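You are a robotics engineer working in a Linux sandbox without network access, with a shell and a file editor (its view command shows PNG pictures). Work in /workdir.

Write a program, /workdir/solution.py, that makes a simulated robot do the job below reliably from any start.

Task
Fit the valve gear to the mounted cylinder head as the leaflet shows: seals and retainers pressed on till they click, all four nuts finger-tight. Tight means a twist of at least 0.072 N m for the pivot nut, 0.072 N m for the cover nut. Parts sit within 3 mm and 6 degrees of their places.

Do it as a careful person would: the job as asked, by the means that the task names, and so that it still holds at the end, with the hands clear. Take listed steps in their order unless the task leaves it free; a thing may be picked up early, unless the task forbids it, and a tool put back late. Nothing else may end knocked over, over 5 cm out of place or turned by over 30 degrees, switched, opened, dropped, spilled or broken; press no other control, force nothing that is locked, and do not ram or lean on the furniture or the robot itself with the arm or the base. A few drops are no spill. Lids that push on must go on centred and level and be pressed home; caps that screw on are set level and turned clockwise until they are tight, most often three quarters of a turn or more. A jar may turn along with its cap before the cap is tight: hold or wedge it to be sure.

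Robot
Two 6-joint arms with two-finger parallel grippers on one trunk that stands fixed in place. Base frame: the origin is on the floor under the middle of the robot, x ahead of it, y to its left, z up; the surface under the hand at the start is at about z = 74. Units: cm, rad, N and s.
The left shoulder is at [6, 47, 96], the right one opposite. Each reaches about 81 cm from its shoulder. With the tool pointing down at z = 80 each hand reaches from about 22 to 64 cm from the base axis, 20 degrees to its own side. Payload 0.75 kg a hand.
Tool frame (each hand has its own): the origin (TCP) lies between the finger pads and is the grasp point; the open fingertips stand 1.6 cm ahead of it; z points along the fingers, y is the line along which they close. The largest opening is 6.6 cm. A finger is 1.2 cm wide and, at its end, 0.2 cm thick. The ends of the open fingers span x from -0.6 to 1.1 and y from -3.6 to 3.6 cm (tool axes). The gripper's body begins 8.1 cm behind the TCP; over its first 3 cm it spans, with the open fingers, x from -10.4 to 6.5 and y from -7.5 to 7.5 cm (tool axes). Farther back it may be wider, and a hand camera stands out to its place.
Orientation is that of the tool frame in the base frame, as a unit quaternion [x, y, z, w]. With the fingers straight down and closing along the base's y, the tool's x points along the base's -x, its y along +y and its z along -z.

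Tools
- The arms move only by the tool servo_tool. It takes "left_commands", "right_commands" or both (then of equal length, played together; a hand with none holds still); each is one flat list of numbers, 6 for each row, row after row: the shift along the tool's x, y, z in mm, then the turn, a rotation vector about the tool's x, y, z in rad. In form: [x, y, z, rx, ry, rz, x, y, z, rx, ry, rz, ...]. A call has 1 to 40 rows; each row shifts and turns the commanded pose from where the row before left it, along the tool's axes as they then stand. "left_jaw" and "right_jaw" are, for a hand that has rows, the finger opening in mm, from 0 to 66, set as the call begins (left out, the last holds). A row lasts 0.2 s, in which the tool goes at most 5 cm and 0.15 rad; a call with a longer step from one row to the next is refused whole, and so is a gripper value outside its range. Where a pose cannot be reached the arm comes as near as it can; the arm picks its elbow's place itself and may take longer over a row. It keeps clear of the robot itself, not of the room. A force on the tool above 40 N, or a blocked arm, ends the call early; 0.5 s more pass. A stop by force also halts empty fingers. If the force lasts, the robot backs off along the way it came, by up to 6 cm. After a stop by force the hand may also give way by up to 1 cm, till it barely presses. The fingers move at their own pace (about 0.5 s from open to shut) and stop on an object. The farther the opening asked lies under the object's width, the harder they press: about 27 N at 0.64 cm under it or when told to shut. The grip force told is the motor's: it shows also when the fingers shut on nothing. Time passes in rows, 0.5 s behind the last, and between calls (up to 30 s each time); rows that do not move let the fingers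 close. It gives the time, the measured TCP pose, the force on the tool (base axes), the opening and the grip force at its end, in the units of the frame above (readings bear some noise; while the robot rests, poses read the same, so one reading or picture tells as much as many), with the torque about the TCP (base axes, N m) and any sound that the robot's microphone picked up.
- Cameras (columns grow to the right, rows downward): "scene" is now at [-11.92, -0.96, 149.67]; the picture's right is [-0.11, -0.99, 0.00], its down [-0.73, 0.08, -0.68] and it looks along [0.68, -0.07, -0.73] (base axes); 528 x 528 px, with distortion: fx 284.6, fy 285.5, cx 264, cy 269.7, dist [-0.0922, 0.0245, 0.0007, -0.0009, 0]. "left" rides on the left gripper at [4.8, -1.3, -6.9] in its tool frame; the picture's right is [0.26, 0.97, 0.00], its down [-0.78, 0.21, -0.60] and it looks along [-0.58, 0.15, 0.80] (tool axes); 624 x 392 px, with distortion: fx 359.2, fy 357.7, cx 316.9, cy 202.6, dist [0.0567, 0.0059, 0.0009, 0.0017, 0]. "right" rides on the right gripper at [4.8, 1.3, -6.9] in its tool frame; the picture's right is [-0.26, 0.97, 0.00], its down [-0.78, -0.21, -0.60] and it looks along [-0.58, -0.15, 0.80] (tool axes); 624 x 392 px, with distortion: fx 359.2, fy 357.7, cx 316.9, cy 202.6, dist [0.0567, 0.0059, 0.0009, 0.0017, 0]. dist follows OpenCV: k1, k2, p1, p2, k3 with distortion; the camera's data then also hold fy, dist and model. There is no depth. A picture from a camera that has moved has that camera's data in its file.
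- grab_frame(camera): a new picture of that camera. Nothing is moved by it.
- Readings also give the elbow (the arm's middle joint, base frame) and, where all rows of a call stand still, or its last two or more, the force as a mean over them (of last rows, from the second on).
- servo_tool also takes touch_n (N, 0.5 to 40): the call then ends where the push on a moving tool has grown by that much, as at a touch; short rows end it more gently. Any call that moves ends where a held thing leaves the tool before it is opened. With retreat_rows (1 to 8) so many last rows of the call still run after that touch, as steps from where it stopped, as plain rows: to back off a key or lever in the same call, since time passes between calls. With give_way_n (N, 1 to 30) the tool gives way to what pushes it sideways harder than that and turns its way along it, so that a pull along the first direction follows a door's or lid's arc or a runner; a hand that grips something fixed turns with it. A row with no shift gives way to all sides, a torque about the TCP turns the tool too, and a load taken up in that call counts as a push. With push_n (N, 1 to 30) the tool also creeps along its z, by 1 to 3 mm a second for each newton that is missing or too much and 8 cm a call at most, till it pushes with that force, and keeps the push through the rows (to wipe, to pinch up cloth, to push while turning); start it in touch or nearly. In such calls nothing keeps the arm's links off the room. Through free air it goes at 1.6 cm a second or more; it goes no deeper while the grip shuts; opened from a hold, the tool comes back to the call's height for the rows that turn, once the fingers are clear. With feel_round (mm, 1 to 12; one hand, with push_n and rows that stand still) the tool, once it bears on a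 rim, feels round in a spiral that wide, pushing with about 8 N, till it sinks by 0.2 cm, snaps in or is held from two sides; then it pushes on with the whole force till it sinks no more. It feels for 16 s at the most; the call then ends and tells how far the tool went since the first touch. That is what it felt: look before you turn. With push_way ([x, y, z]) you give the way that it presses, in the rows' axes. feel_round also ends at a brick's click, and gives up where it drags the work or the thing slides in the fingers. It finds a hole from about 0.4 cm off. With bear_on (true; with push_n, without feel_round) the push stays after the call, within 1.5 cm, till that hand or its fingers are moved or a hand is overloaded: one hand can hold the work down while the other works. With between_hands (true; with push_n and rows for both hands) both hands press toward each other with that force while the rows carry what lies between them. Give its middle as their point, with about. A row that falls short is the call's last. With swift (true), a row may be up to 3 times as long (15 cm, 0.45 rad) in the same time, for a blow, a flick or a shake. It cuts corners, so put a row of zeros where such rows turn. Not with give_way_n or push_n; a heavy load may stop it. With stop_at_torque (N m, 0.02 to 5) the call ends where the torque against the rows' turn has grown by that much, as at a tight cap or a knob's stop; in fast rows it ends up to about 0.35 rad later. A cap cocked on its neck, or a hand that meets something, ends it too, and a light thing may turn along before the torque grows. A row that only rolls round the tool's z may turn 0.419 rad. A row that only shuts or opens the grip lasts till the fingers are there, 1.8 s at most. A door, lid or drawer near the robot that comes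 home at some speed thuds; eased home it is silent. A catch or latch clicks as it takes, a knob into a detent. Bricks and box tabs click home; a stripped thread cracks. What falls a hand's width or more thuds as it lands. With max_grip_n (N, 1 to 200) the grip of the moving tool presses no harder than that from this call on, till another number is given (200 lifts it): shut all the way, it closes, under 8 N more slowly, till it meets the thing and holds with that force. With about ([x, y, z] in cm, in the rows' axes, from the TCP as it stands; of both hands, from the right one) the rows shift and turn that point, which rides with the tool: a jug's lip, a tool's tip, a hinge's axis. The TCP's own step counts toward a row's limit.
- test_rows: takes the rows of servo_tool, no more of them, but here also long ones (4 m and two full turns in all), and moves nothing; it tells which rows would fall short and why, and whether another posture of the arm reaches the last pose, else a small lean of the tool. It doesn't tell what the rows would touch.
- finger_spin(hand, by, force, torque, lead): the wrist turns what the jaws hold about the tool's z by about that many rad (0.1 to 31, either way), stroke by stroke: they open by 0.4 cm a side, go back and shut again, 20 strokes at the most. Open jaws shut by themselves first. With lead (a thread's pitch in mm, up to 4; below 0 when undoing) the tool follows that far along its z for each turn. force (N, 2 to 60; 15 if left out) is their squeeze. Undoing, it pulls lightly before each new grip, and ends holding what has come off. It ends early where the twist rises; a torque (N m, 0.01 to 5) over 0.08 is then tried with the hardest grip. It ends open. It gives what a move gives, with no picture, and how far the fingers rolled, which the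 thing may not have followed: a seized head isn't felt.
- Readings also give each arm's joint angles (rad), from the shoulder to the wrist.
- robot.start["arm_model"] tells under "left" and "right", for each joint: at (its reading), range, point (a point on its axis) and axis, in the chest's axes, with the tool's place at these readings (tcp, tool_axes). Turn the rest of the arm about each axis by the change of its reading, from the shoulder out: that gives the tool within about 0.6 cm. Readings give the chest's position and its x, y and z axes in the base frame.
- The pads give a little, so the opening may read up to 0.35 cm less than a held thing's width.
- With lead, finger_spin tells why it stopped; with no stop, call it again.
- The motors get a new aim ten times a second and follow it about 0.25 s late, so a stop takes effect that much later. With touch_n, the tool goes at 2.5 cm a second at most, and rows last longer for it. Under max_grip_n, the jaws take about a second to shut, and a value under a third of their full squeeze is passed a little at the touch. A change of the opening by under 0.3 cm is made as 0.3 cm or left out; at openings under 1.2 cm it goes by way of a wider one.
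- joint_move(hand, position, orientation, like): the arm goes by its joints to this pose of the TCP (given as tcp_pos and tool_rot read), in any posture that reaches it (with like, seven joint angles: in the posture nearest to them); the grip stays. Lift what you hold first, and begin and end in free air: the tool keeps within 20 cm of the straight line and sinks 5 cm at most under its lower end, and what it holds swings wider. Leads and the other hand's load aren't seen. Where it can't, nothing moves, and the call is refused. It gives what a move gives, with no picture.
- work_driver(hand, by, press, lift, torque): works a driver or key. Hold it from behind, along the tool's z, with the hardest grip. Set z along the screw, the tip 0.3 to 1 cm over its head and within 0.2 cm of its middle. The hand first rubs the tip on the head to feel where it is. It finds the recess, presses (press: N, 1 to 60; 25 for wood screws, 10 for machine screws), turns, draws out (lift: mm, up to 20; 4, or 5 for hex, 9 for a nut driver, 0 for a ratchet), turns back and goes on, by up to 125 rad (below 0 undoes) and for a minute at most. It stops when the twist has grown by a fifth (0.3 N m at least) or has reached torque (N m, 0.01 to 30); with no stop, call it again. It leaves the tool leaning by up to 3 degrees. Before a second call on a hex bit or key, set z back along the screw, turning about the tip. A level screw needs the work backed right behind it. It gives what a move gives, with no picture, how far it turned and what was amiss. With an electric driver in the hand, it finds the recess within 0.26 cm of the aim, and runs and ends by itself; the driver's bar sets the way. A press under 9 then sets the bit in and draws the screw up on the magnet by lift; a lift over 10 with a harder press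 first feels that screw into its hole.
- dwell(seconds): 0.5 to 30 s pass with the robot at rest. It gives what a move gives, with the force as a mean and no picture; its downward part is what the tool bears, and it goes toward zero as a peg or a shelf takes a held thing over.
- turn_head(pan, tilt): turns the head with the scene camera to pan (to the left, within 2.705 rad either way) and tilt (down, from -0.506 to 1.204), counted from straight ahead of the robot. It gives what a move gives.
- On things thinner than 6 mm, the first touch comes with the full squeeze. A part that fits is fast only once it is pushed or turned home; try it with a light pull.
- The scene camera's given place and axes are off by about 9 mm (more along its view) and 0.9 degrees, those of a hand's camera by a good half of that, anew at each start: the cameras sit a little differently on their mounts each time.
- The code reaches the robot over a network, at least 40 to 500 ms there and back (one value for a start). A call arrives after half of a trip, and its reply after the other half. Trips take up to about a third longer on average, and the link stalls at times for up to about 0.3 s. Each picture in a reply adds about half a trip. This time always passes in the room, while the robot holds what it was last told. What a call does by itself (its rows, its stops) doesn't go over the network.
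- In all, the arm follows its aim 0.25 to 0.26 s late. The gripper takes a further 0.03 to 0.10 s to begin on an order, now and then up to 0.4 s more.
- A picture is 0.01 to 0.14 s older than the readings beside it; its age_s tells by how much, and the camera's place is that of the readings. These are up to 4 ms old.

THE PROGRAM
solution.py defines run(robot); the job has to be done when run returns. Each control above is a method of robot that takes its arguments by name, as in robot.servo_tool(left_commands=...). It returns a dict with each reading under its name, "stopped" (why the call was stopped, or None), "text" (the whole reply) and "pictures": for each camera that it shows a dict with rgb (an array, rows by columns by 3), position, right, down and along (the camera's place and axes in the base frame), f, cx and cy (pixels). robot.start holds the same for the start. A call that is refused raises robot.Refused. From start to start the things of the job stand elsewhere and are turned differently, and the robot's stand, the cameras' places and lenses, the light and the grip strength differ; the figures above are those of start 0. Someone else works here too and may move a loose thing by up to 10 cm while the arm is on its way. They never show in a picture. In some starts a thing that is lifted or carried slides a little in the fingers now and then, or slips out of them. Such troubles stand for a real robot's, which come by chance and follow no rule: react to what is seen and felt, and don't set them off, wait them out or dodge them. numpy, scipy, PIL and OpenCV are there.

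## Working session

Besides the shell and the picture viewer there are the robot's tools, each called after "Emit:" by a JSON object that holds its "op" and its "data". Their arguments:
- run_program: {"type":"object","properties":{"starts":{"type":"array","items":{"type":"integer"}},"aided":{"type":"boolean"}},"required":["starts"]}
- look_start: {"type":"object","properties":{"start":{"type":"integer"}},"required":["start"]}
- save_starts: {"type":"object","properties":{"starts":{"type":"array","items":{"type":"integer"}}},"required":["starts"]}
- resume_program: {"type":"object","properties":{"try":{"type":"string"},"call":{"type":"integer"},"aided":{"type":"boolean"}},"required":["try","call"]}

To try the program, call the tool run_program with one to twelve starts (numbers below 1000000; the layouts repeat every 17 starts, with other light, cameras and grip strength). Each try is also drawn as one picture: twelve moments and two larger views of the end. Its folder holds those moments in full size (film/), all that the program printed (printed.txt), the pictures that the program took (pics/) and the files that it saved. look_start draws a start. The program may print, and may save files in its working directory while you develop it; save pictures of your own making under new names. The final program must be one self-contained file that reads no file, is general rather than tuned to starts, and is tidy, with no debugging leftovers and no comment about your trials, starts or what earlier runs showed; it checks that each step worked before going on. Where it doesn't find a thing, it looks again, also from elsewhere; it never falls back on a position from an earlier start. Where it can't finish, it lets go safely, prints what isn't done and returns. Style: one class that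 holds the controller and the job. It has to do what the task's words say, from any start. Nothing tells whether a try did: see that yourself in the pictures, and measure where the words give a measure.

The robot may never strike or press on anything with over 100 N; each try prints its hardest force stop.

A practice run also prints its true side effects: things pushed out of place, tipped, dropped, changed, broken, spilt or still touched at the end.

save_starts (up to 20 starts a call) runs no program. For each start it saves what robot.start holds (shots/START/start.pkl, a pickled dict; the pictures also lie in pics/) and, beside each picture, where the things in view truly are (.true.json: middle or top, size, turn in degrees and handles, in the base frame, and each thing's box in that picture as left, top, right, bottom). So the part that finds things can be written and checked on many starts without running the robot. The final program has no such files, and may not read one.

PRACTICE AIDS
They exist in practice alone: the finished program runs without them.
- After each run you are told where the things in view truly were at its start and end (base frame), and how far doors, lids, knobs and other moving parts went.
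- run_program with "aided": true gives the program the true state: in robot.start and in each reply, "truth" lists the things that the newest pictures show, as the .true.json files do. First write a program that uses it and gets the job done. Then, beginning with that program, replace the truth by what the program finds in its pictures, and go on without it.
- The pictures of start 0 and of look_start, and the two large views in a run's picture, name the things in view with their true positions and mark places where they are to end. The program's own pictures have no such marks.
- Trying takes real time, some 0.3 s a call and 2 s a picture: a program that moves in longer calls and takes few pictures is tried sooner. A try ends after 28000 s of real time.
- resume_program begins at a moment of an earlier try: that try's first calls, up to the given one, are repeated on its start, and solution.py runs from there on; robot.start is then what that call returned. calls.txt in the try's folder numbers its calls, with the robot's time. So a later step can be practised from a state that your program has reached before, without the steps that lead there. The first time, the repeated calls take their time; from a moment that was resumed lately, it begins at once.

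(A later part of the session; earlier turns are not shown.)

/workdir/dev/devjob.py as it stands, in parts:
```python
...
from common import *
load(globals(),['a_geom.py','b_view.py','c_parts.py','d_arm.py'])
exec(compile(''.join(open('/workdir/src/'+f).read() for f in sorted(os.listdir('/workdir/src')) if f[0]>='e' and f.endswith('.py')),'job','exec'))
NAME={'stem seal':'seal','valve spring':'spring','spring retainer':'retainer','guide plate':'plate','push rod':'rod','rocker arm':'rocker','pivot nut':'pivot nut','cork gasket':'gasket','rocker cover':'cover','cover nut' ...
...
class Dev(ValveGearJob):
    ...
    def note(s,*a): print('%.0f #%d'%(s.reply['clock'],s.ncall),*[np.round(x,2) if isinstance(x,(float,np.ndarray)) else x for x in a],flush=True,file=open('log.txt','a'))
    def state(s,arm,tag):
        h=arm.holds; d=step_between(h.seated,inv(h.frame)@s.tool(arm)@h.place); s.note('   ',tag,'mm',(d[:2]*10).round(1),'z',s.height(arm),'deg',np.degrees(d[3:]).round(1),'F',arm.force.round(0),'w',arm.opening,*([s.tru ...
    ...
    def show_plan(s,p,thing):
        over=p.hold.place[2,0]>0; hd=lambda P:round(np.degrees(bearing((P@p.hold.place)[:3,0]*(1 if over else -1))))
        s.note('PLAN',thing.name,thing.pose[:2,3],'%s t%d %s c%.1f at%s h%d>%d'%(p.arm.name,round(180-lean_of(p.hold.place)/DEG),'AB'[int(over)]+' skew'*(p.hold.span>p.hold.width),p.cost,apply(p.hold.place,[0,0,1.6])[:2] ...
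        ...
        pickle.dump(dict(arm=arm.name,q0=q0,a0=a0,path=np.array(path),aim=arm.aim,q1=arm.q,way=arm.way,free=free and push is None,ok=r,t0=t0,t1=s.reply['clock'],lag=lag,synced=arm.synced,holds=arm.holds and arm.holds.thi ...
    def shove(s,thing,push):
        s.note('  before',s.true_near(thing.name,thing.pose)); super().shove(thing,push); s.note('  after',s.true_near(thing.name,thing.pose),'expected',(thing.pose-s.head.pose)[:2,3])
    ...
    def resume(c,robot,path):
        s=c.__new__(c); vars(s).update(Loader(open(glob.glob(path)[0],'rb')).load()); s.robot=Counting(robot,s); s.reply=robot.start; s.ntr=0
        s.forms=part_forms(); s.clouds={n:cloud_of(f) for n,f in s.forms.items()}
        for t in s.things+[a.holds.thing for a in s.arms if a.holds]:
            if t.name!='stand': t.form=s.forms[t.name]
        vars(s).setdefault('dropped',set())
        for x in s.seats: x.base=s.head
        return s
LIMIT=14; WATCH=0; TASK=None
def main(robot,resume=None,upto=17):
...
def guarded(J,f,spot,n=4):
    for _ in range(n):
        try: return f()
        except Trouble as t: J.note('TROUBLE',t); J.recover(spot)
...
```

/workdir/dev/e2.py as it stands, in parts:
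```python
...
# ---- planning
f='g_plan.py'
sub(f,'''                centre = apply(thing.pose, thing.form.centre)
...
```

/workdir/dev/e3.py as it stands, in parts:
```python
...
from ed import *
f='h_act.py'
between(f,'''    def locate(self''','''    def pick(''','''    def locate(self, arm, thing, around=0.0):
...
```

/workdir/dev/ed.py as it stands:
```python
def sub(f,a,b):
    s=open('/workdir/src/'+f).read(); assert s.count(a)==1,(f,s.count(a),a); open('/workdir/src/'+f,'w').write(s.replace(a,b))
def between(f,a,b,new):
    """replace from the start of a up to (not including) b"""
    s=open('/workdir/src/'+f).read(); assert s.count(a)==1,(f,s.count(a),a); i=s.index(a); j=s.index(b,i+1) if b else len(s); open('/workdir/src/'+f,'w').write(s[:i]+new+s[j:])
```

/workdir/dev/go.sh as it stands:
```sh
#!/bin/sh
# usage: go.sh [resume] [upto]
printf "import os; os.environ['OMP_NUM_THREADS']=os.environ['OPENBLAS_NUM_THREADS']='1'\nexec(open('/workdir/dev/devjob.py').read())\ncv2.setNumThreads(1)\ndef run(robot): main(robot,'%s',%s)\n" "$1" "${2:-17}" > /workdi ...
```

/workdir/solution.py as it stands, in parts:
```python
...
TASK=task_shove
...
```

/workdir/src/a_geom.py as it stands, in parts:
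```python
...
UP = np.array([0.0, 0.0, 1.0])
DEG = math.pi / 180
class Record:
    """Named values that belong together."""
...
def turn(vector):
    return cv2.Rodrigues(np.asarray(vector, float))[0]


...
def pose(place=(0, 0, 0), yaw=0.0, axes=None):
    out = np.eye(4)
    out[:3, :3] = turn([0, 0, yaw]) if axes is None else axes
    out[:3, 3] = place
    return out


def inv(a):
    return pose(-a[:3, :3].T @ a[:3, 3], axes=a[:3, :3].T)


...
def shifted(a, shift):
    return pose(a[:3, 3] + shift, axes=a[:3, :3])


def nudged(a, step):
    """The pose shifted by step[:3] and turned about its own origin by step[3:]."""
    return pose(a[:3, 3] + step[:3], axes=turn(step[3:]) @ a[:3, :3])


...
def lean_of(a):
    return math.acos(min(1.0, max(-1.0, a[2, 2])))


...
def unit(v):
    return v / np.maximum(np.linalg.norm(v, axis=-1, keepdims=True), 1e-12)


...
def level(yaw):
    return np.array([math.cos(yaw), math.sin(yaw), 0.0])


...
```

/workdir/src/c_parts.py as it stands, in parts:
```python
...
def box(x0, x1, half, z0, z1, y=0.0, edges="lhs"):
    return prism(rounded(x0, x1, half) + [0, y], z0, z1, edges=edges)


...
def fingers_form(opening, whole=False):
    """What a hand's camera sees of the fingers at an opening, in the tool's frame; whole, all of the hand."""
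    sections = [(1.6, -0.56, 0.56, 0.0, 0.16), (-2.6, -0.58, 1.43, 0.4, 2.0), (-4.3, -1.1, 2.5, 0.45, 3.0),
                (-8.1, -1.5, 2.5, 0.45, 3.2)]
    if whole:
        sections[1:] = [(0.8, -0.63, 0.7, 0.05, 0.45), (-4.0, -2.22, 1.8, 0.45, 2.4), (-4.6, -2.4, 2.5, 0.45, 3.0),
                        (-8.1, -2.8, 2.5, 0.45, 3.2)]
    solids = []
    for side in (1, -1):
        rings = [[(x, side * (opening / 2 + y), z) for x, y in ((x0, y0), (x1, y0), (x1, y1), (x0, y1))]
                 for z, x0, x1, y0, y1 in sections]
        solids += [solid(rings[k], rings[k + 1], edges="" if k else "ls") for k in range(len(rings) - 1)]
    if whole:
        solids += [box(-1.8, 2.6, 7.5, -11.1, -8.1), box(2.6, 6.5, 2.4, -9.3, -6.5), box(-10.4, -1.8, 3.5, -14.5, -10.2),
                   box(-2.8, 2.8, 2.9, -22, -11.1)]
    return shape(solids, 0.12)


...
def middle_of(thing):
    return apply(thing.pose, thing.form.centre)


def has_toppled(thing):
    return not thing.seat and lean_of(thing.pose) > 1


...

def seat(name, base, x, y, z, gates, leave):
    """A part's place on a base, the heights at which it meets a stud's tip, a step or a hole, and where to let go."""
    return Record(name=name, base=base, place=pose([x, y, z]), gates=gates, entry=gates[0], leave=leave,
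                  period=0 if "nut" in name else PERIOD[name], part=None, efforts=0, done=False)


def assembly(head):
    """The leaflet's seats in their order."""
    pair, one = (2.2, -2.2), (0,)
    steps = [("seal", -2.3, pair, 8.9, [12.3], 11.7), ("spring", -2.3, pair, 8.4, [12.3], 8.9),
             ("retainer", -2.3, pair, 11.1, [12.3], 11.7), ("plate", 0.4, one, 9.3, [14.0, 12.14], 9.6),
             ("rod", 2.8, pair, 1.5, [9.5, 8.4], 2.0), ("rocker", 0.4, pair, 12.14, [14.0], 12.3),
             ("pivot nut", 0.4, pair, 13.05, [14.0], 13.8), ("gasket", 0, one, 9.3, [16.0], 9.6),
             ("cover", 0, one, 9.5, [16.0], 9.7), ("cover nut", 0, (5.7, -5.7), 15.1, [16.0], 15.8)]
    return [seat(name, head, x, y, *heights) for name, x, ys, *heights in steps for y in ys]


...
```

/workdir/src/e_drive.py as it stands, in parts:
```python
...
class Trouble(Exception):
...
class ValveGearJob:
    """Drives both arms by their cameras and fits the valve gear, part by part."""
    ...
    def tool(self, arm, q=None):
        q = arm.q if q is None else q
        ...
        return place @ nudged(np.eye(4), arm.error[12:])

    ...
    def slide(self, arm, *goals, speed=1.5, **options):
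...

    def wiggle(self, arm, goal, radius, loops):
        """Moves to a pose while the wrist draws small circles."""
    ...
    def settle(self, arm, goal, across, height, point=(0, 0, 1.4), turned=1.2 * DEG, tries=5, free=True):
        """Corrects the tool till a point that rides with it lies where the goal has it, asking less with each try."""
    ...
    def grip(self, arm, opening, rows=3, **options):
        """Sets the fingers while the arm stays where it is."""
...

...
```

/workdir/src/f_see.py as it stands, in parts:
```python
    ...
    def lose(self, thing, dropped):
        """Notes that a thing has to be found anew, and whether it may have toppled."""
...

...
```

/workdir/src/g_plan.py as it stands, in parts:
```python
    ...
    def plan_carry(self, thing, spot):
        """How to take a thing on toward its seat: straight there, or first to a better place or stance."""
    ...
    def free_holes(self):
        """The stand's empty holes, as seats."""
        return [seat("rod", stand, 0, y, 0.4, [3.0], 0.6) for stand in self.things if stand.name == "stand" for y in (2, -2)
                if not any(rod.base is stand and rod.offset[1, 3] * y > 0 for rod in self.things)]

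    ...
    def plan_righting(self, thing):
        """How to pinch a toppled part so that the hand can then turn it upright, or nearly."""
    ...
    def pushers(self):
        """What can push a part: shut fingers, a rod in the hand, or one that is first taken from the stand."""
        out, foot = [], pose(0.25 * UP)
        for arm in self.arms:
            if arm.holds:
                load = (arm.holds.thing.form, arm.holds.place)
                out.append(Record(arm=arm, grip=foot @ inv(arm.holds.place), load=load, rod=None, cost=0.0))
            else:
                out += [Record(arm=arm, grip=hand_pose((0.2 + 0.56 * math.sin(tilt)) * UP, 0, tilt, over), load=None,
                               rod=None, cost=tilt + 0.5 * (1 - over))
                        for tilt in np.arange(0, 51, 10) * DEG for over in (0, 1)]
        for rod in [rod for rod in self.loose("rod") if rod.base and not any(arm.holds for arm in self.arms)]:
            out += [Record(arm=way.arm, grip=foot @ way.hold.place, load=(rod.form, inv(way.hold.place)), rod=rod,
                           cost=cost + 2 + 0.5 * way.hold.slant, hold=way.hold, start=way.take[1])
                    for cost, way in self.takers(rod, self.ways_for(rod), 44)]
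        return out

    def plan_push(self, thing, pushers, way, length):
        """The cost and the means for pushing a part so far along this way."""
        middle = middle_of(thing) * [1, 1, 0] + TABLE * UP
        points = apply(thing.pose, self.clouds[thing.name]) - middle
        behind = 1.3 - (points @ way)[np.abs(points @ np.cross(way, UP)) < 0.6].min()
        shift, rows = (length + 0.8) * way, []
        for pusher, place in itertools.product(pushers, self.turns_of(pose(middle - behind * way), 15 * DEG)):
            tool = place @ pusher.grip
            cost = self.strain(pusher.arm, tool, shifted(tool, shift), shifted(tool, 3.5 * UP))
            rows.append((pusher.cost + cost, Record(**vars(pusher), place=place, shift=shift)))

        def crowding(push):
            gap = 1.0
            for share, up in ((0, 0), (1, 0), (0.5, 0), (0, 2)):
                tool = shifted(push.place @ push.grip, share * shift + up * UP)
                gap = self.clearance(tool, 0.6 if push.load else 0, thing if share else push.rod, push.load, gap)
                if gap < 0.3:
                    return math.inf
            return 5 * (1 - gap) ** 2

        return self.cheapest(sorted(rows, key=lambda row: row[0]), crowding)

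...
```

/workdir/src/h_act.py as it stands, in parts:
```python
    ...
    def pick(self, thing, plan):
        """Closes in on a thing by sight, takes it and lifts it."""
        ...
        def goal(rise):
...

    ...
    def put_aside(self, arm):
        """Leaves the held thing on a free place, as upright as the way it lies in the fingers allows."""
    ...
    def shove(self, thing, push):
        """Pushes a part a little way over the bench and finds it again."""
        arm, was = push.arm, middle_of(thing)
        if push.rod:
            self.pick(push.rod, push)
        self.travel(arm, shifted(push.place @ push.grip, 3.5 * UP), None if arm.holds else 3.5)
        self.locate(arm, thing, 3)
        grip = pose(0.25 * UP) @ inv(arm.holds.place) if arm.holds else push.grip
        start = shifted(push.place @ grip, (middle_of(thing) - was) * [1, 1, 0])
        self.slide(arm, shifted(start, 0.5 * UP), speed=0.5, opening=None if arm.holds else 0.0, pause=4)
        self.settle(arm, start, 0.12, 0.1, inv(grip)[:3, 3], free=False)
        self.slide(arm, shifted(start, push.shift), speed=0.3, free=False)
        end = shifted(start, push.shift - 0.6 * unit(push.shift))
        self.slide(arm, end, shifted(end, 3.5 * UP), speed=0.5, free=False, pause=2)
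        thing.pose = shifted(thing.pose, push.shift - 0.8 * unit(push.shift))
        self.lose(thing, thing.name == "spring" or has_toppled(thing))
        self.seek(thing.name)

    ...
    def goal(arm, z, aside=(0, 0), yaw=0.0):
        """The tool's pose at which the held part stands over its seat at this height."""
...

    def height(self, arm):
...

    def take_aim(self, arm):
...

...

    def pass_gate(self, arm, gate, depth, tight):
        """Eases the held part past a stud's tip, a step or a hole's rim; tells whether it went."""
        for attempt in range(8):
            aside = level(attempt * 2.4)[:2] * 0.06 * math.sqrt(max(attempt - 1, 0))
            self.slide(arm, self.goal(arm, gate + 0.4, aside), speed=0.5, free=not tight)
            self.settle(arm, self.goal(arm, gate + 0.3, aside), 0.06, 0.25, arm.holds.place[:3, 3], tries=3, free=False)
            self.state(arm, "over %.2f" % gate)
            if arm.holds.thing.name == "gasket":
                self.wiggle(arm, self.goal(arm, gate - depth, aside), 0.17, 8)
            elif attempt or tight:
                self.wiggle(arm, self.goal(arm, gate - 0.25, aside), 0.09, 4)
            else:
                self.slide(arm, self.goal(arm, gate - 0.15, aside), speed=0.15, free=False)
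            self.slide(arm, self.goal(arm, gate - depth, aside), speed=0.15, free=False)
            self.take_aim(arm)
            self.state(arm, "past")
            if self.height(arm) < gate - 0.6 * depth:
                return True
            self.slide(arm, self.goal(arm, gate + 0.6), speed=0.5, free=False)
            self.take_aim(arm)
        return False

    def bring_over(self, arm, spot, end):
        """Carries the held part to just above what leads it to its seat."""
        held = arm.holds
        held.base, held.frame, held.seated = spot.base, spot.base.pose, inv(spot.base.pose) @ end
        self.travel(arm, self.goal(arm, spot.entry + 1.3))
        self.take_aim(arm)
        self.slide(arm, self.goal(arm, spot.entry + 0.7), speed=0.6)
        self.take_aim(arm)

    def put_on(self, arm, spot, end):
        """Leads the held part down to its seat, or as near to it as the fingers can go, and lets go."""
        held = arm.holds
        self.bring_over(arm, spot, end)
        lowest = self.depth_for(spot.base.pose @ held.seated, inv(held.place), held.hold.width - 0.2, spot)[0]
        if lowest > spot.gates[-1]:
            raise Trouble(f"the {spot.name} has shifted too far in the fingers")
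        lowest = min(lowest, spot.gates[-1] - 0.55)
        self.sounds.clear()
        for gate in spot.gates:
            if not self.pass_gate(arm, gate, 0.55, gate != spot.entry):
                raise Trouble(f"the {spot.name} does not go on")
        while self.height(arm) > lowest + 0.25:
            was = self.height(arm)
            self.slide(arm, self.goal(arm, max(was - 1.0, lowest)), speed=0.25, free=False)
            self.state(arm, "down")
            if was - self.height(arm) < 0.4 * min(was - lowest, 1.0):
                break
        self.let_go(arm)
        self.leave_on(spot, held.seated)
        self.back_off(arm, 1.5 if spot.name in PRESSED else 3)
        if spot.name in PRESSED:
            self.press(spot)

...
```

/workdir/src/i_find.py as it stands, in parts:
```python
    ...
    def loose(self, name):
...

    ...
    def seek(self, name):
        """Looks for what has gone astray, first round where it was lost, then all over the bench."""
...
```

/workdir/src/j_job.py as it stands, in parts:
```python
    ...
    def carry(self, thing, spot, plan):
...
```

```bash
cd /workdir; cat > dev/e5.py <<'EOF'
import sys; sys.path.insert(0,'dev')
from ed import *
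f='c_parts.py'
sub(f,'box(-1.8, 2.6, 7.5, -11.1, -8.1)','box(-2.9, 2.6, 7.6, -11.1, -8.1)')
sub(f,'''def seat(name, base, x, y, z, gates, leave):
    """A part's place on a base, the heights at which it meets a stud's tip, a step or a hole, and where to let go."""
    return Record(name=name, base=base, place=pose([x, y, z]), gates=gates, entry=gates[0], leave=leave,''','''def seat(name, base, x, y, z, gates, leave, sway=0.0):
    """A part's place on a base, the heights at which it meets a stud's tip, a step or a hole, and where to let go.

    Where the camera cannot line the part up well, the hand sways by so much on the way down.
    """
    return Record(name=name, base=base, place=pose([x, y, z]), gates=gates, entry=gates[0], leave=leave, sway=sway,''')
sub(f,'("gasket", 0, one, 9.3, [16.0], 9.6)','("gasket", 0, one, 9.3, [16.0], 9.6, 0.17)')
f='g_plan.py'
sub(f,'0.4, [3.0], 0.6) for stand in self.things if stand.name == "stand" for y in (2, -2)\n                if not any','0.4, [3.0], 0.6, 0.2) for stand in self.things if stand.name == "stand"\n                for y in (2, -2) if not any')
sub(f,'cost=cost + 2 + 0.5 * way.hold.slant, hold','cost=cost + 2 + 0.5 * (way.hold.place[2, 0] < -0.2), hold')
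f='h_act.py'
between(f,'''    def pass_gate(''','''    def bring_over(''','''    def pass_gate(self, arm, spot, gate):
        """Eases the held part past a stud's tip, a step or a hole's rim; tells whether it went."""
        tight, depth = gate != spot.entry, 0.55 + 2 * spot.sway
        for attempt in range(8):
            aside = level(attempt * 2.4)[:2] * max(0.06, 0.6 * spot.sway) * math.sqrt(max(attempt - 1, 0))
            self.slide(arm, self.goal(arm, gate + 0.4, aside), speed=0.5, free=not tight)
            self.settle(arm, self.goal(arm, gate + 0.3, aside), 0.06, 0.25, arm.holds.place[:3, 3], tries=3, free=False)
            self.state(arm, "over %.2f" % gate)
            if spot.sway:
                self.wiggle(arm, self.goal(arm, gate - 0.6, aside), spot.sway, 8)
            elif attempt or tight:
                self.wiggle(arm, self.goal(arm, gate - 0.25, aside), 0.09, 4)
            else:
                self.slide(arm, self.goal(arm, gate - 0.15, aside), speed=0.15, free=False)
            self.slide(arm, self.goal(arm, gate - depth, aside), speed=0.15, free=False)
            self.take_aim(arm)
            self.state(arm, "past")
            if self.height(arm) < gate - 0.6 * depth:
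                return True
            self.slide(arm, self.goal(arm, gate + 0.6), speed=0.5, free=False)
            self.take_aim(arm)
        return False

''')
sub(f,'self.pass_gate(arm, gate, 0.55, gate != spot.entry)','self.pass_gate(arm, spot, gate)')
between(f,'''        self.slide(arm, shifted(start, push.shift), speed=0.3''','''        self.seek(thing.name)''','''        ran = self.slide(arm, shifted(start, push.shift), speed=0.3, free=False)
        end = shifted(self.tool(arm), -0.6 * unit(push.shift))
        thing.pose = shifted(thing.pose, (end - start)[:3, 3] * [1, 1, 0])
        self.lose(thing, thing.name == "spring" or has_toppled(thing))
        self.slide(arm, end, shifted(end, 3.5 * UP), speed=0.5, free=False)
        if not ran:
            self.shunned[arm.name, "push"] += 1
            raise Trouble(f"the hand met something while pushing the {thing.name}")
''')
f='g_plan.py'
sub(f,'''            return 5 * (1 - gap) ** 2
''','''            return (5 + 20 * self.shunned[push.arm.name, "push"]) * (1 - gap) ** 2
''')
sub(f,'''        behind = 1.3 - (points''','''        behind = 1.4 - (points''')
sub('h_act.py','''        self.slide(arm, shifted(start, 0.5 * UP), speed=0.5, opening=None if arm.holds else 0.0, pause=4)''','''        self.slide(arm, shifted(start, 1.5 * UP), speed=0.5, opening=None if arm.holds else 0.0, pause=4)
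        self.slide(arm, shifted(start, 0.3 * UP), speed=0.3, free=False)''')
sub(f,'''        shift, rows = (length + 0.8) * way, []''','''        shift, rows = (length + 1.0) * way, []''')
EOF
python3 dev/e5.py
python3 - <<'EOF'
s=open('/workdir/dev/devjob.py').read()
s=s.replace("        for x in s.seats: x.base=s.head\n","        for x,y in zip(s.seats,assembly(s.head)): x.base=s.head; x.sway=y.sway\n")
s=s.replace("    def shove(s,thing,push):","""    def pick(s,thing,plan):
        super().pick(thing,plan); arm=plan.arm
        if thing.name in DROPS and DROPS[thing.name] and not has_toppled(thing):
            h,a=DROPS[thing.name].pop(0); T=s.tool(arm)
            if h>0 or a: s.slide(arm,nudged(T,np.r_[0,0,h,T[:3,1]*a*DEG]),free=False)
            s.note('TESTDROP',thing.name,h,a); s.grip(arm,arm.opening+.8); arm.holds=None; s.grip(arm,0,4); arm.holds=Record(thing=thing,hold=plan.hold,place=inv(plan.hold.place)); raise Trouble('test drop')
    def shove(s,thing,push):""")
s=s.replace("LIMIT=14; WATCH=0; TASK=None","LIMIT=14; WATCH=0; TASK=None; DROPS={}")
s+='''
def lay(J,thing,angle):
    """dev: leaves an upright part toppled by picking it and releasing it turned"""
    rows=[]
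    stance=pose(axes=turn([angle*DEG,0,0])); fake=Record(**vars(thing)); name=thing.name
    keep=ValveGearJob.slant_in_hand
    def slant(t,grip):
        top=grip[:3,:3].T@stance[2,:3]
        if abs(angle)==90 and name!='rocker':
            c=unit(np.cross(grip[:3,1],UP)); top=max([grip[:3,:3].T@c,-grip[:3,:3].T@c],key=lambda v:-v[2])
        return math.acos(np.clip(-top[2],-1,1)),unit(np.cross(-UP,top))
    J.slant_in_hand=slant; P=globals()['pinches_of']
    if name=='rocker': globals()['pinches_of']=lambda n:P(n)[:1]
    plan=J.plan_righting(thing); globals()['pinches_of']=P
    if plan:
        J.show_plan(plan,thing); J.pick(thing,plan); fp=J.free_poses; J.free_poses=lambda t:[]; J.put_aside(plan.arm); del J.free_poses
    del J.slant_in_hand
    return plan
def task_topple(J,todo):
    for name,angle in todo:
        spot=[s for s in J.seats if s.name==name][-1]
        def f():
            J.seek(name)
            things=sorted(J.loose(name),key=lambda t:t.pose[0,3])
            J.note('LAY',name,angle,any(lay(J,t,angle) for t in things))
        guarded(J,f,spot)
        for k in range(4):
            def g():
                J.seek(name); J.note('  truth',[(t['centre'],t['tilt'],t['yaw']) for t in J.truth if NAME.get(t['name'])==name],'belief',[(middle_of(t).round(1),round(lean_of(t.pose)/DEG),round(t.sure,2)) for t in J.loose(name)])
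                down=[t for t in J.loose(name) if has_toppled(t)]
                if not down: return True
                plan=J.plan_carry(down[0],spot)
                if not plan: J.note('NO PLAN'); return True
                J.carry(down[0],spot,plan)
            if guarded(J,g,spot): break
'''
open('/workdir/dev/devjob.py','w').write(s)
EOF
grep -n "CHECKPOINT S" runs/029_start5/log.txt runs/029_start1/log.txt; dev/go.sh 029_start1/ck_S.pkl 0; sed -i 's/^def run/TASK=lambda J:task_topple(J,[("seal",90),("spring",90),("retainer",180),("pivot nut",90),("cover nut",180),("rocker",90),("plate",180),("rocker",180)])\nLIMIT=30\ndef run/' solution.py
```

```text
runs/029_start5/log.txt:60:219 #56 CHECKPOINT S call 56
runs/029_start1/log.txt:81:244 #70 CHECKPOINT S call 70
```

Emit:
{"op": "resume_program", "data": {"try": "029_start1", "call": 70, "aided": true}}

```text
start 1: the program ran to its end; ended at 244 s after 0 calls; force stops 0; side effects: none; picture: runs/030_start1/film.png
truly, at the start (base frame, cm): valve spring middle [51.9, 42.9, 75.5], turned -59.0 degrees; push rod middle [40.5, 46.0, 79.8], turned -90.0 degrees; rocker arm middle [61.1, 20.9, 74.5], turned -22.0 degrees; valve spring middle [56.6, 32.2, 75.5], turned -82.0 degrees; push rod middle [40.5, 42.0, 79.8], turned -90.0 degrees; rocker arm middle [43.0, 12.3, 74.5], turned 61.0 degrees; guide plate middle [41.6, -10.4, 74.8], turned 54.0 degrees; cork gasket middle [53.8, 4.4, 74.6], turned -90.0 degrees; rocker cover middle [58.9, 55.0, 77.5], turned 114.0 degrees; stem seal middle [38.2, 30.5, 74.4], turned -51.0 degrees; stem seal middle [43.6, 51.2, 74.4], turned -107.0 degrees; spring retainer middle [37.3, 23.1, 74.4], turned -61.0 degrees; spring retainer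 middle [33.8, 0.2, 74.4], turned -149.0 degrees; pivot nut middle [53.1, 36.5, 74.6], turned -144.0 degrees; pivot nut middle [31.6, 50.8, 74.6], turned -122.0 degrees; cover nut middle [36.6, 5.5, 74.5], turned 160.0 degrees
truly, at the end (base frame, cm): valve spring middle [51.9, 42.9, 75.5], turned -59.0 degrees; push rod middle [40.5, 46.0, 79.8], turned -90.0 degrees; rocker arm middle [43.0, 12.3, 74.5], turned 61.0 degrees; guide plate middle [41.6, -10.4, 74.8], turned 54.0 degrees; cork gasket middle [53.8, 4.4, 74.6], turned -90.0 degrees; rocker cover middle [58.9, 55.0, 77.5], turned 114.0 degrees; spring retainer middle [37.3, 23.1, 74.4], turned -61.0 degrees; spring retainer middle [33.8, 0.2, 74.4], turned -149.0 degrees; bronze bush middle [38.5, 65.0, 74.6], turned -90.0 degrees; clutch hub middle [53.5, 73.8, 76.1], turned -90.0 degrees; steel plate middle [37.5, 75.0, 74.9], turned -90.0 degrees; clutch basket middle [53.5, 88.5, 75.7], turned -90.0 degrees; black banded socket middle [31.3, -41.7, 75.5], turned -90.0 degrees; green banded socket middle [31.3, -36.1, 75.5], turned -90.0 degrees; white banded socket middle [36.7, -44.5, 75.5], turned -90.0 degrees; yellow banded socket middle [36.7, -38.9, 75.5], turned -90.0 degrees
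```

```bash
cd /workdir; ls runs | tail; cat runs/030_start1/log.txt | tail -30; cat runs/030_start1/printed.txt | tail -30; cat solution.py; wc -l src/*.py dev/*.py
```

```text
028_start43
028_start44
028_start47
028_start50
028_start51
029_start1
029_start14
029_start4
029_start5
030_start1
244 #70 CHECKPOINT S call 70
244 #70 FAILED le(J,[("seal",90),("spring",90),("retainer",180),("pivot nut",90),("cover nut",180),("rocker",90),("plate",180),("rocker",180)])
                  ~~~~~~~~~~~^^^^^^^^^^^^^^^^^^^^^^^^^^^^^^^^^^^^^^^^^^^^^^^^^^^^^^^^^^^^^^^^^^^^^^^^^^^^^^^^^^^^^^^^^^^^^^^^^^^^^^^^^^^^^^^^^^^^^^^^^^^^^^
  File "<string>", line 154, in task_topple
  File "<string>", line 118, in guarded
  File "<string>", line 153, in f
  File "<string>", line 153, in <genexpr>
  File "<string>", line 144, in lay
  File "<string>", line 57, in show_plan
  File "<string>", line 56, in <lambda>
ValueError: matmul: Input operand 0 does not have enough dimensions (has 0, gufunc core with signature (n?,k),(k,m?)->(n?,m?) requires 1)

244 #70 cpu 10.6
import os; os.environ['OMP_NUM_THREADS']=os.environ['OPENBLAS_NUM_THREADS']='1'
exec(open('/workdir/dev/devjob.py').read())
cv2.setNumThreads(1)
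TASK=lambda J:task_topple(J,[("seal",90),("spring",90),("retainer",180),("pivot nut",90),("cover nut",180),("rocker",90),("plate",180),("rocker",180)])
LIMIT=30
def run(robot): main(robot,'029_start1/ck_S.pkl',0)
   192 src/a_geom.py
   199 src/b_view.py
   235 src/c_parts.py
    87 src/d_arm.py
   263 src/e_drive.py
   177 src/f_see.py
   459 src/g_plan.py
   364 src/h_act.py
   268 src/i_find.py
   119 src/j_job.py
    18 dev/an1.py
    18 dev/an_fric.py
    21 dev/an_fric2.py
    15 dev/an_fric3.py
    19 dev/an_fric4.py
    11 dev/an_ik.py
    25 dev/an_ik2.py
    15 dev/an_ik3.py
    39 dev/ba0.py
    28 dev/body.py
    24 dev/col1.py
    24 dev/common.py
    13 dev/data.py
    17 dev/det1.py
     8 dev/det2.py
    10 dev/det3.py
   163 dev/devjob.py
    77 dev/e1.py
   315 dev/e2.py
   292 dev/e3.py
    19 dev/e4.py
    59 dev/e5.py
     5 dev/ed.py
    12 dev/err1.py
    41 dev/err2.py
    20 dev/exp1.py
    32 dev/exp2.py
    29 dev/exp3.py
    20 dev/exp4.py
    30 dev/exp5.py
     4 dev/exp6.py
    17 dev/exp7.py
    19 dev/exp8.py
    20 dev/exp_drift.py
    32 dev/exp_fric.py
    16 dev/exp_ik.py
    31 dev/exp_press.py
    13 dev/fh.py
    42 dev/fingfit.py
    17 dev/fl.py
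    10 dev/gripview.py
     8 dev/gv2.py
    19 dev/hard1.py
    42 dev/headfit.py
     9 dev/headfit2.py
    19 dev/k1.py
    16 dev/k2.py
    25 dev/kin.py
     8 dev/lagshow.py
    47 dev/lib0.py
    13 dev/mont.py
    14 dev/ms.py
    12 dev/mt1.py
     8 dev/mt2.py
    14 dev/mv.py
    24 dev/mvplot.py
    10 dev/mvreg.py
    55 dev/partfit.py
    36 dev/pfit.py
    27 dev/plandbg.py
    17 dev/plandbg2.py
    16 dev/plandbg3.py
    16 dev/plandbg4.py
    11 dev/plandbg5.py
    20 dev/plandbg6.py
    21 dev/plandbg7.py
    47 dev/plantest.py
    28 dev/probe_finger.py
    16 dev/shovetest.py
    13 dev/smoke.py
    11 dev/st1.py
     9 dev/sticks.py
    11 dev/t.py
  4645 total
```

```bash
cd /workdir; cat dev/devjob.py; cat dev/go.sh; cat dev/ed.py
```

```text
import sys,time,os; sys.path.insert(0,'/workdir/dev')
from common import *
load(globals(),['a_geom.py','b_view.py','c_parts.py','d_arm.py'])
exec(compile(''.join(open('/workdir/src/'+f).read() for f in sorted(os.listdir('/workdir/src')) if f[0]>='e' and f.endswith('.py')),'job','exec'))
NAME={'stem seal':'seal','valve spring':'spring','spring retainer':'retainer','guide plate':'plate','push rod':'rod','rocker arm':'rocker','pivot nut':'pivot nut','cork gasket':'gasket','rocker cover':'cover','cover nut':'cover nut'}
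def from_truth(t):
    n=NAME[t['name']]; yaw=(t['yaw']+90)*DEG; c=np.array(t['centre']); z=t['foot_top_z'][0]
    if n=='plate': c=c-level(yaw)*1.11
    if n=='gasket': z=c[2]-.1
    if n in('pivot nut','cover nut'): yaw=t['yaw']*DEG
    return n,pose([c[0],c[1],z],yaw)
class Loader(pickle.Unpickler):
    def find_class(s,m,n): return Record if n in('SimpleNamespace','Record') else super().find_class(m,n)
import types; sys.modules['rec']=types.ModuleType('rec'); sys.modules['rec'].Record=Record; Record.__module__='rec'
class Counting:
    def __init__(s,robot,job): s.r=robot; s.j=job; s.start=robot.start; s.Refused=getattr(robot,'Refused',KeyError)
    def __getattr__(s,name):
        def f(**kw):
            s.j.ncall+=1; r=getattr(s.r,name)(**kw); s.j.truth=r.get('truth') or s.j.truth; s.last=r
            extra=[l for l in r['text'].split('\n') if not l.startswith(('left_','right_','chest','head pan','clock','right joints','left joints','stops so far'))]
            if extra and name!='grab_frame': s.j.note('  !!',name,str(extra)[:170])
            return r
        return f
class Dev(ValveGearJob):
    npic=0; ncall=0; truth=(); head0=None; PICS=True
    def __init__(s,robot):
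        super().__init__(robot); s.robot=Counting(robot,s); s.truth=robot.start.get('truth',())
    def note(s,*a): print('%.0f #%d'%(s.reply['clock'],s.ncall),*[np.round(x,2) if isinstance(x,(float,np.ndarray)) else x for x in a],flush=True,file=open('log.txt','a'))
    def state(s,arm,tag):
        h=arm.holds; d=step_between(h.seated,inv(h.frame)@s.tool(arm)@h.place); s.note('   ',tag,'mm',(d[:2]*10).round(1),'z',s.height(arm),'deg',np.degrees(d[3:]).round(1),'F',arm.force.round(0),'w',arm.opening,*([s.true_near(h.thing.name,s.tool(arm)@h.place)] if tag in('past','pulled') else []))
    def tag(s,v):
        if not hasattr(v,'id'): s.npic+=1; v.id=s.npic; v.marks=[]; v.label=''; s.dump(v)
    def in_hand(s,v): s.tag(v); return super().in_hand(v)
    def look(s,arm):
        v=super().look(arm); r=s.robot.last; s.tag(v)
        if s.head0 is None and s.head: s.head0=np.array([*(np.round((s.head.pose[:2,3]-[0,2])/5)*5+[0,2]),74])
        d=dict(picture=dict(r['pictures'][arm.name]),hand=arm.name,q=v.q,opening=v.opening,pose=v.pose,mount=arm.mount,truth=r.get('truth'),holds=arm.holds and (arm.holds.thing.name,arm.holds.place),things=[(t.name,t.pose) for t in s.things],bench=arm.bench)
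        pickle.dump(d,open('v%03d.pkl'%v.id,'wb'))
        return v
    def dump(s,v): cv2.imwrite('v%03d.jpg'%v.id,draw(v,v.marks,1.5,label='%d %s'%(v.id,v.label),gamma=.8),[1,85])
    def mark(s,view,thing,f):
        if hasattr(view,'id'): view.marks.append(outline(view,thing.form,f.pose,s.blockers(view,thing)).pixels); view.label+=' %s %.2f'%(thing.name,f.score); s.dump(view)
    def search(s,view,thing,cover,*a,**k):
        f=super().search(view,thing,cover,*a,**k); d=step_between(thing.pose,f.pose); s.mark(view,thing,f)
        if hasattr(view,'id'): s.note('  v%d'%view.id,thing.name,'score %.2f len %d sur %.1f'%(f.score,f.length,f.surprise),'mm',(d[:3]*10).round(1),'deg',np.degrees(d[3:]).round(1))
        return f
    def true_near(s,name,place):
        c=[t for t in s.truth if NAME.get(t['name'])==name]
        if not c: return 'TRUE -'
        t=min(c,key=lambda t:norm(t['centre'][:2]-place[:2,3])); p=from_truth(t)[1]
        return 'TRUE %s yaw %d tilt %d'%((p[:3,3]-s.head0).round(2),np.degrees(yaw_of(p)),t['tilt'])
    def inspected(s,view,spot,head,fits,f):
        s.mark(view,spot.part,f); seat=max([g for g in fits if s.is_seated(spot,g.offset)],key=lambda g:g.sure,default=None); rest=max([g for g in fits if not s.is_seated(spot,g.offset)],key=lambda g:g.sure,default=None)
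        s.note('INSPECT v%d'%view.id,spot.name,'score %.2f sure %.2f len %d'%(f.score,f.sure,f.length),'seat %.2f other %.2f'%(seat.sure if seat else 0,rest.sure if rest else 0),f.offset[:3,3],'yaw %.0f tilt %.0f'%(np.degrees(yaw_of(f.offset)),np.degrees(lean_of(f.offset))),s.is_seated(spot,f.offset),s.true_near(spot.name,s.head.pose@spot.place))
    def show_plan(s,p,thing):
        over=p.hold.place[2,0]>0; hd=lambda P:round(np.degrees(bearing((P@p.hold.place)[:3,0]*(1 if over else -1))))
        s.note('PLAN',thing.name,thing.pose[:2,3],'%s t%d %s c%.1f at%s h%d>%d'%(p.arm.name,round(180-lean_of(p.hold.place)/DEG),'AB'[int(over)]+' skew'*(p.hold.span>p.hold.width),p.cost,apply(p.hold.place,[0,0,1.6])[:2].round(1),hd(p.start),hd(p.end)),'' if p.final else 'RIGHT' if p.end is None else 'STAGE %s'%p.end[:2,3])
    def install(s,spot):
        if spot.done: return
        s.save('%02d'%[id(x) for x in s.seats].index(id(spot))); super().install(spot); s.note('DONE',spot.name,s.true_near(spot.name,s.head.pose@spot.place))
    def glide(s,arm,path,speed=4.0,free=True,push=None,pause=0,**o):
        q0,a0,t0,lag=arm.q.copy(),arm.aim.copy(),s.reply['clock'],arm.lag.copy(); r=super().glide(arm,path,speed,free,push,pause,**o)
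        pickle.dump(dict(arm=arm.name,q0=q0,a0=a0,path=np.array(path),aim=arm.aim,q1=arm.q,way=arm.way,free=free and push is None,ok=r,t0=t0,t1=s.reply['clock'],lag=lag,synced=arm.synced,holds=arm.holds and arm.holds.thing.name,by=sys._getframe(2).f_code.co_name,links=vars(arm.links)),open('moves.pkl','ab')); return r
    def pick(s,thing,plan):
        super().pick(thing,plan); arm=plan.arm
        if thing.name in DROPS and DROPS[thing.name] and not has_toppled(thing):
            h,a=DROPS[thing.name].pop(0); T=s.tool(arm)
            if h>0 or a: s.slide(arm,nudged(T,np.r_[0,0,h,T[:3,1]*a*DEG]),free=False)
            s.note('TESTDROP',thing.name,h,a); s.grip(arm,arm.opening+.8); arm.holds=None; s.grip(arm,0,4); arm.holds=Record(thing=thing,hold=plan.hold,place=inv(plan.hold.place)); raise Trouble('test drop')
    def shove(s,thing,push):
        s.note('  before',s.true_near(thing.name,thing.pose)); super().shove(thing,push); s.note('  after',s.true_near(thing.name,thing.pose),'expected',(thing.pose-s.head.pose)[:2,3])
    def tighten(s,spot):
        s.watch=spot; s.nw=0
        try: super().tighten(spot)
        finally: s.watch=None
    def send(s,arm,aims,opening=None,**o):
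        r=super().send(arm,aims,opening,**o)
        if WATCH and getattr(s,'watch',None):
            s.nw+=1; T=inv(s.head.pose)@s.tool(arm); tip=apply(T,[0,0,1.6])
            s.note('      w','rows',len(aims),'tip',(tip-[*s.watch.place[:2,3],0]).round(2),'lean',round(180-lean_of(T)/DEG,1),'yaw',round(bearing(T[:3,0])/DEG),'F',arm.force.round(0),'w',arm.opening,arm.squeeze,s.true_near(s.watch.name,s.head.pose@s.watch.place))
            if s.nw<WATCH: s.look(arm); s.note('       pic',s.npic)
        return r
    def recover(s,spot):
        s.ntr=getattr(s,'ntr',0)+1; s.save('t%02d'%s.ntr)
        if s.ntr>LIMIT: raise SystemError('too many troubles')
        super().recover(spot)
    def save(s,tag):
        keep=[a.view for a in s.arms]
        for a in s.arms: a.view=Record(**{k:vars(a.view)[k] for k in('f','centre','size','valid')})
        d={k:v for k,v in vars(s).items() if k not in('robot','reply','clouds')}
        pickle.dump(d,open('ck_%s.pkl'%tag,'wb')); s.note('CHECKPOINT',tag,'call',s.ncall)
        for a,v in zip(s.arms,keep): a.view=v
    @classmethod
    def resume(c,robot,path):
        s=c.__new__(c); vars(s).update(Loader(open(glob.glob(path)[0],'rb')).load()); s.robot=Counting(robot,s); s.reply=robot.start; s.ntr=0
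        s.forms=part_forms(); s.clouds={n:cloud_of(f) for n,f in s.forms.items()}
        for t in s.things+[a.holds.thing for a in s.arms if a.holds]:
            if t.name!='stand': t.form=s.forms[t.name]
        vars(s).setdefault('dropped',set())
        for x,y in zip(s.seats,assembly(s.head)): x.base=s.head; x.sway=y.sway
        return s
LIMIT=14; WATCH=0; TASK=None; DROPS={}
def main(robot,resume=None,upto=17):
    import traceback
    J=Dev.resume(robot,'/workdir/runs/'+resume) if resume else Dev(robot)
    try:
        if not resume: J.get_ready(); J.survey(); J.note('THINGS',[(t.name,round(t.sure,2)) for t in J.things])
        elif '/ck_t' in resume: J.recover(next(x for x in J.seats if not x.done))
        if TASK: J.save('S'); TASK(J)
        for spot in J.seats[:upto]: J.install(spot)
        for arm in J.arms: J.park(arm)
        J.note('FINISHED')
    except Exception: J.note('FAILED',traceback.format_exc()[-700:])
    J.note('cpu',time.process_time())

def guarded(J,f,spot,n=4):
    for _ in range(n):
        try: return f()
        except Trouble as t: J.note('TROUBLE',t); J.recover(spot)
def task_shove(J):
    for name in dict.fromkeys(s.name for s in J.seats):
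        spot=[s for s in J.seats if s.name==name][-1]
        if name in('rod','gasket'): continue
        def f():
            J.seek(name)
            for thing in J.loose(name):
                if thing in J.things and (name in('rocker','pivot nut','cover nut') or not J.plan_carry(thing,spot)): J.free_up(thing,spot)
        guarded(J,f,spot)

def lay(J,thing,angle):
    """dev: leaves an upright part toppled by picking it and releasing it turned"""
    rows=[]
    stance=pose(axes=turn([angle*DEG,0,0])); fake=Record(**vars(thing)); name=thing.name
    keep=ValveGearJob.slant_in_hand
    def slant(t,grip):
        top=grip[:3,:3].T@stance[2,:3]
        if abs(angle)==90 and name!='rocker':
            c=unit(np.cross(grip[:3,1],UP)); top=max([grip[:3,:3].T@c,-grip[:3,:3].T@c],key=lambda v:-v[2])
        return math.acos(np.clip(-top[2],-1,1)),unit(np.cross(-UP,top))
    J.slant_in_hand=slant; P=globals()['pinches_of']
    if name=='rocker': globals()['pinches_of']=lambda n:P(n)[:1]
    plan=J.plan_righting(thing); globals()['pinches_of']=P
    if plan:
        J.show_plan(plan,thing); J.pick(thing,plan); fp=J.free_poses; J.free_poses=lambda t:[]; J.put_aside(plan.arm); del J.free_poses
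    del J.slant_in_hand
    return plan
def task_topple(J,todo):
    for name,angle in todo:
        spot=[s for s in J.seats if s.name==name][-1]
        def f():
            J.seek(name)
            things=sorted(J.loose(name),key=lambda t:t.pose[0,3])
            J.note('LAY',name,angle,any(lay(J,t,angle) for t in things))
        guarded(J,f,spot)
        for k in range(4):
            def g():
                J.seek(name); J.note('  truth',[(t['centre'],t['tilt'],t['yaw']) for t in J.truth if NAME.get(t['name'])==name],'belief',[(middle_of(t).round(1),round(lean_of(t.pose)/DEG),round(t.sure,2)) for t in J.loose(name)])
                down=[t for t in J.loose(name) if has_toppled(t)]
                if not down: return True
                plan=J.plan_carry(down[0],spot)
                if not plan: J.note('NO PLAN'); return True
                J.carry(down[0],spot,plan)
            if guarded(J,g,spot): break
#!/bin/sh
# usage: go.sh [resume] [upto]
printf "import os; os.environ['OMP_NUM_THREADS']=os.environ['OPENBLAS_NUM_THREADS']='1'\nexec(open('/workdir/dev/devjob.py').read())\ncv2.setNumThreads(1)\ndef run(robot): main(robot,'%s',%s)\n" "$1" "${2:-17}" > /workdir/solution.py
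def sub(f,a,b):
    s=open('/workdir/src/'+f).read(); assert s.count(a)==1,(f,s.count(a),a); open('/workdir/src/'+f,'w').write(s.replace(a,b))
def between(f,a,b,new):
    """replace from the start of a up to (not including) b"""
    s=open('/workdir/src/'+f).read(); assert s.count(a)==1,(f,s.count(a),a); i=s.index(a); j=s.index(b,i+1) if b else len(s); open('/workdir/src/'+f,'w').write(s[:i]+new+s[j:])
```

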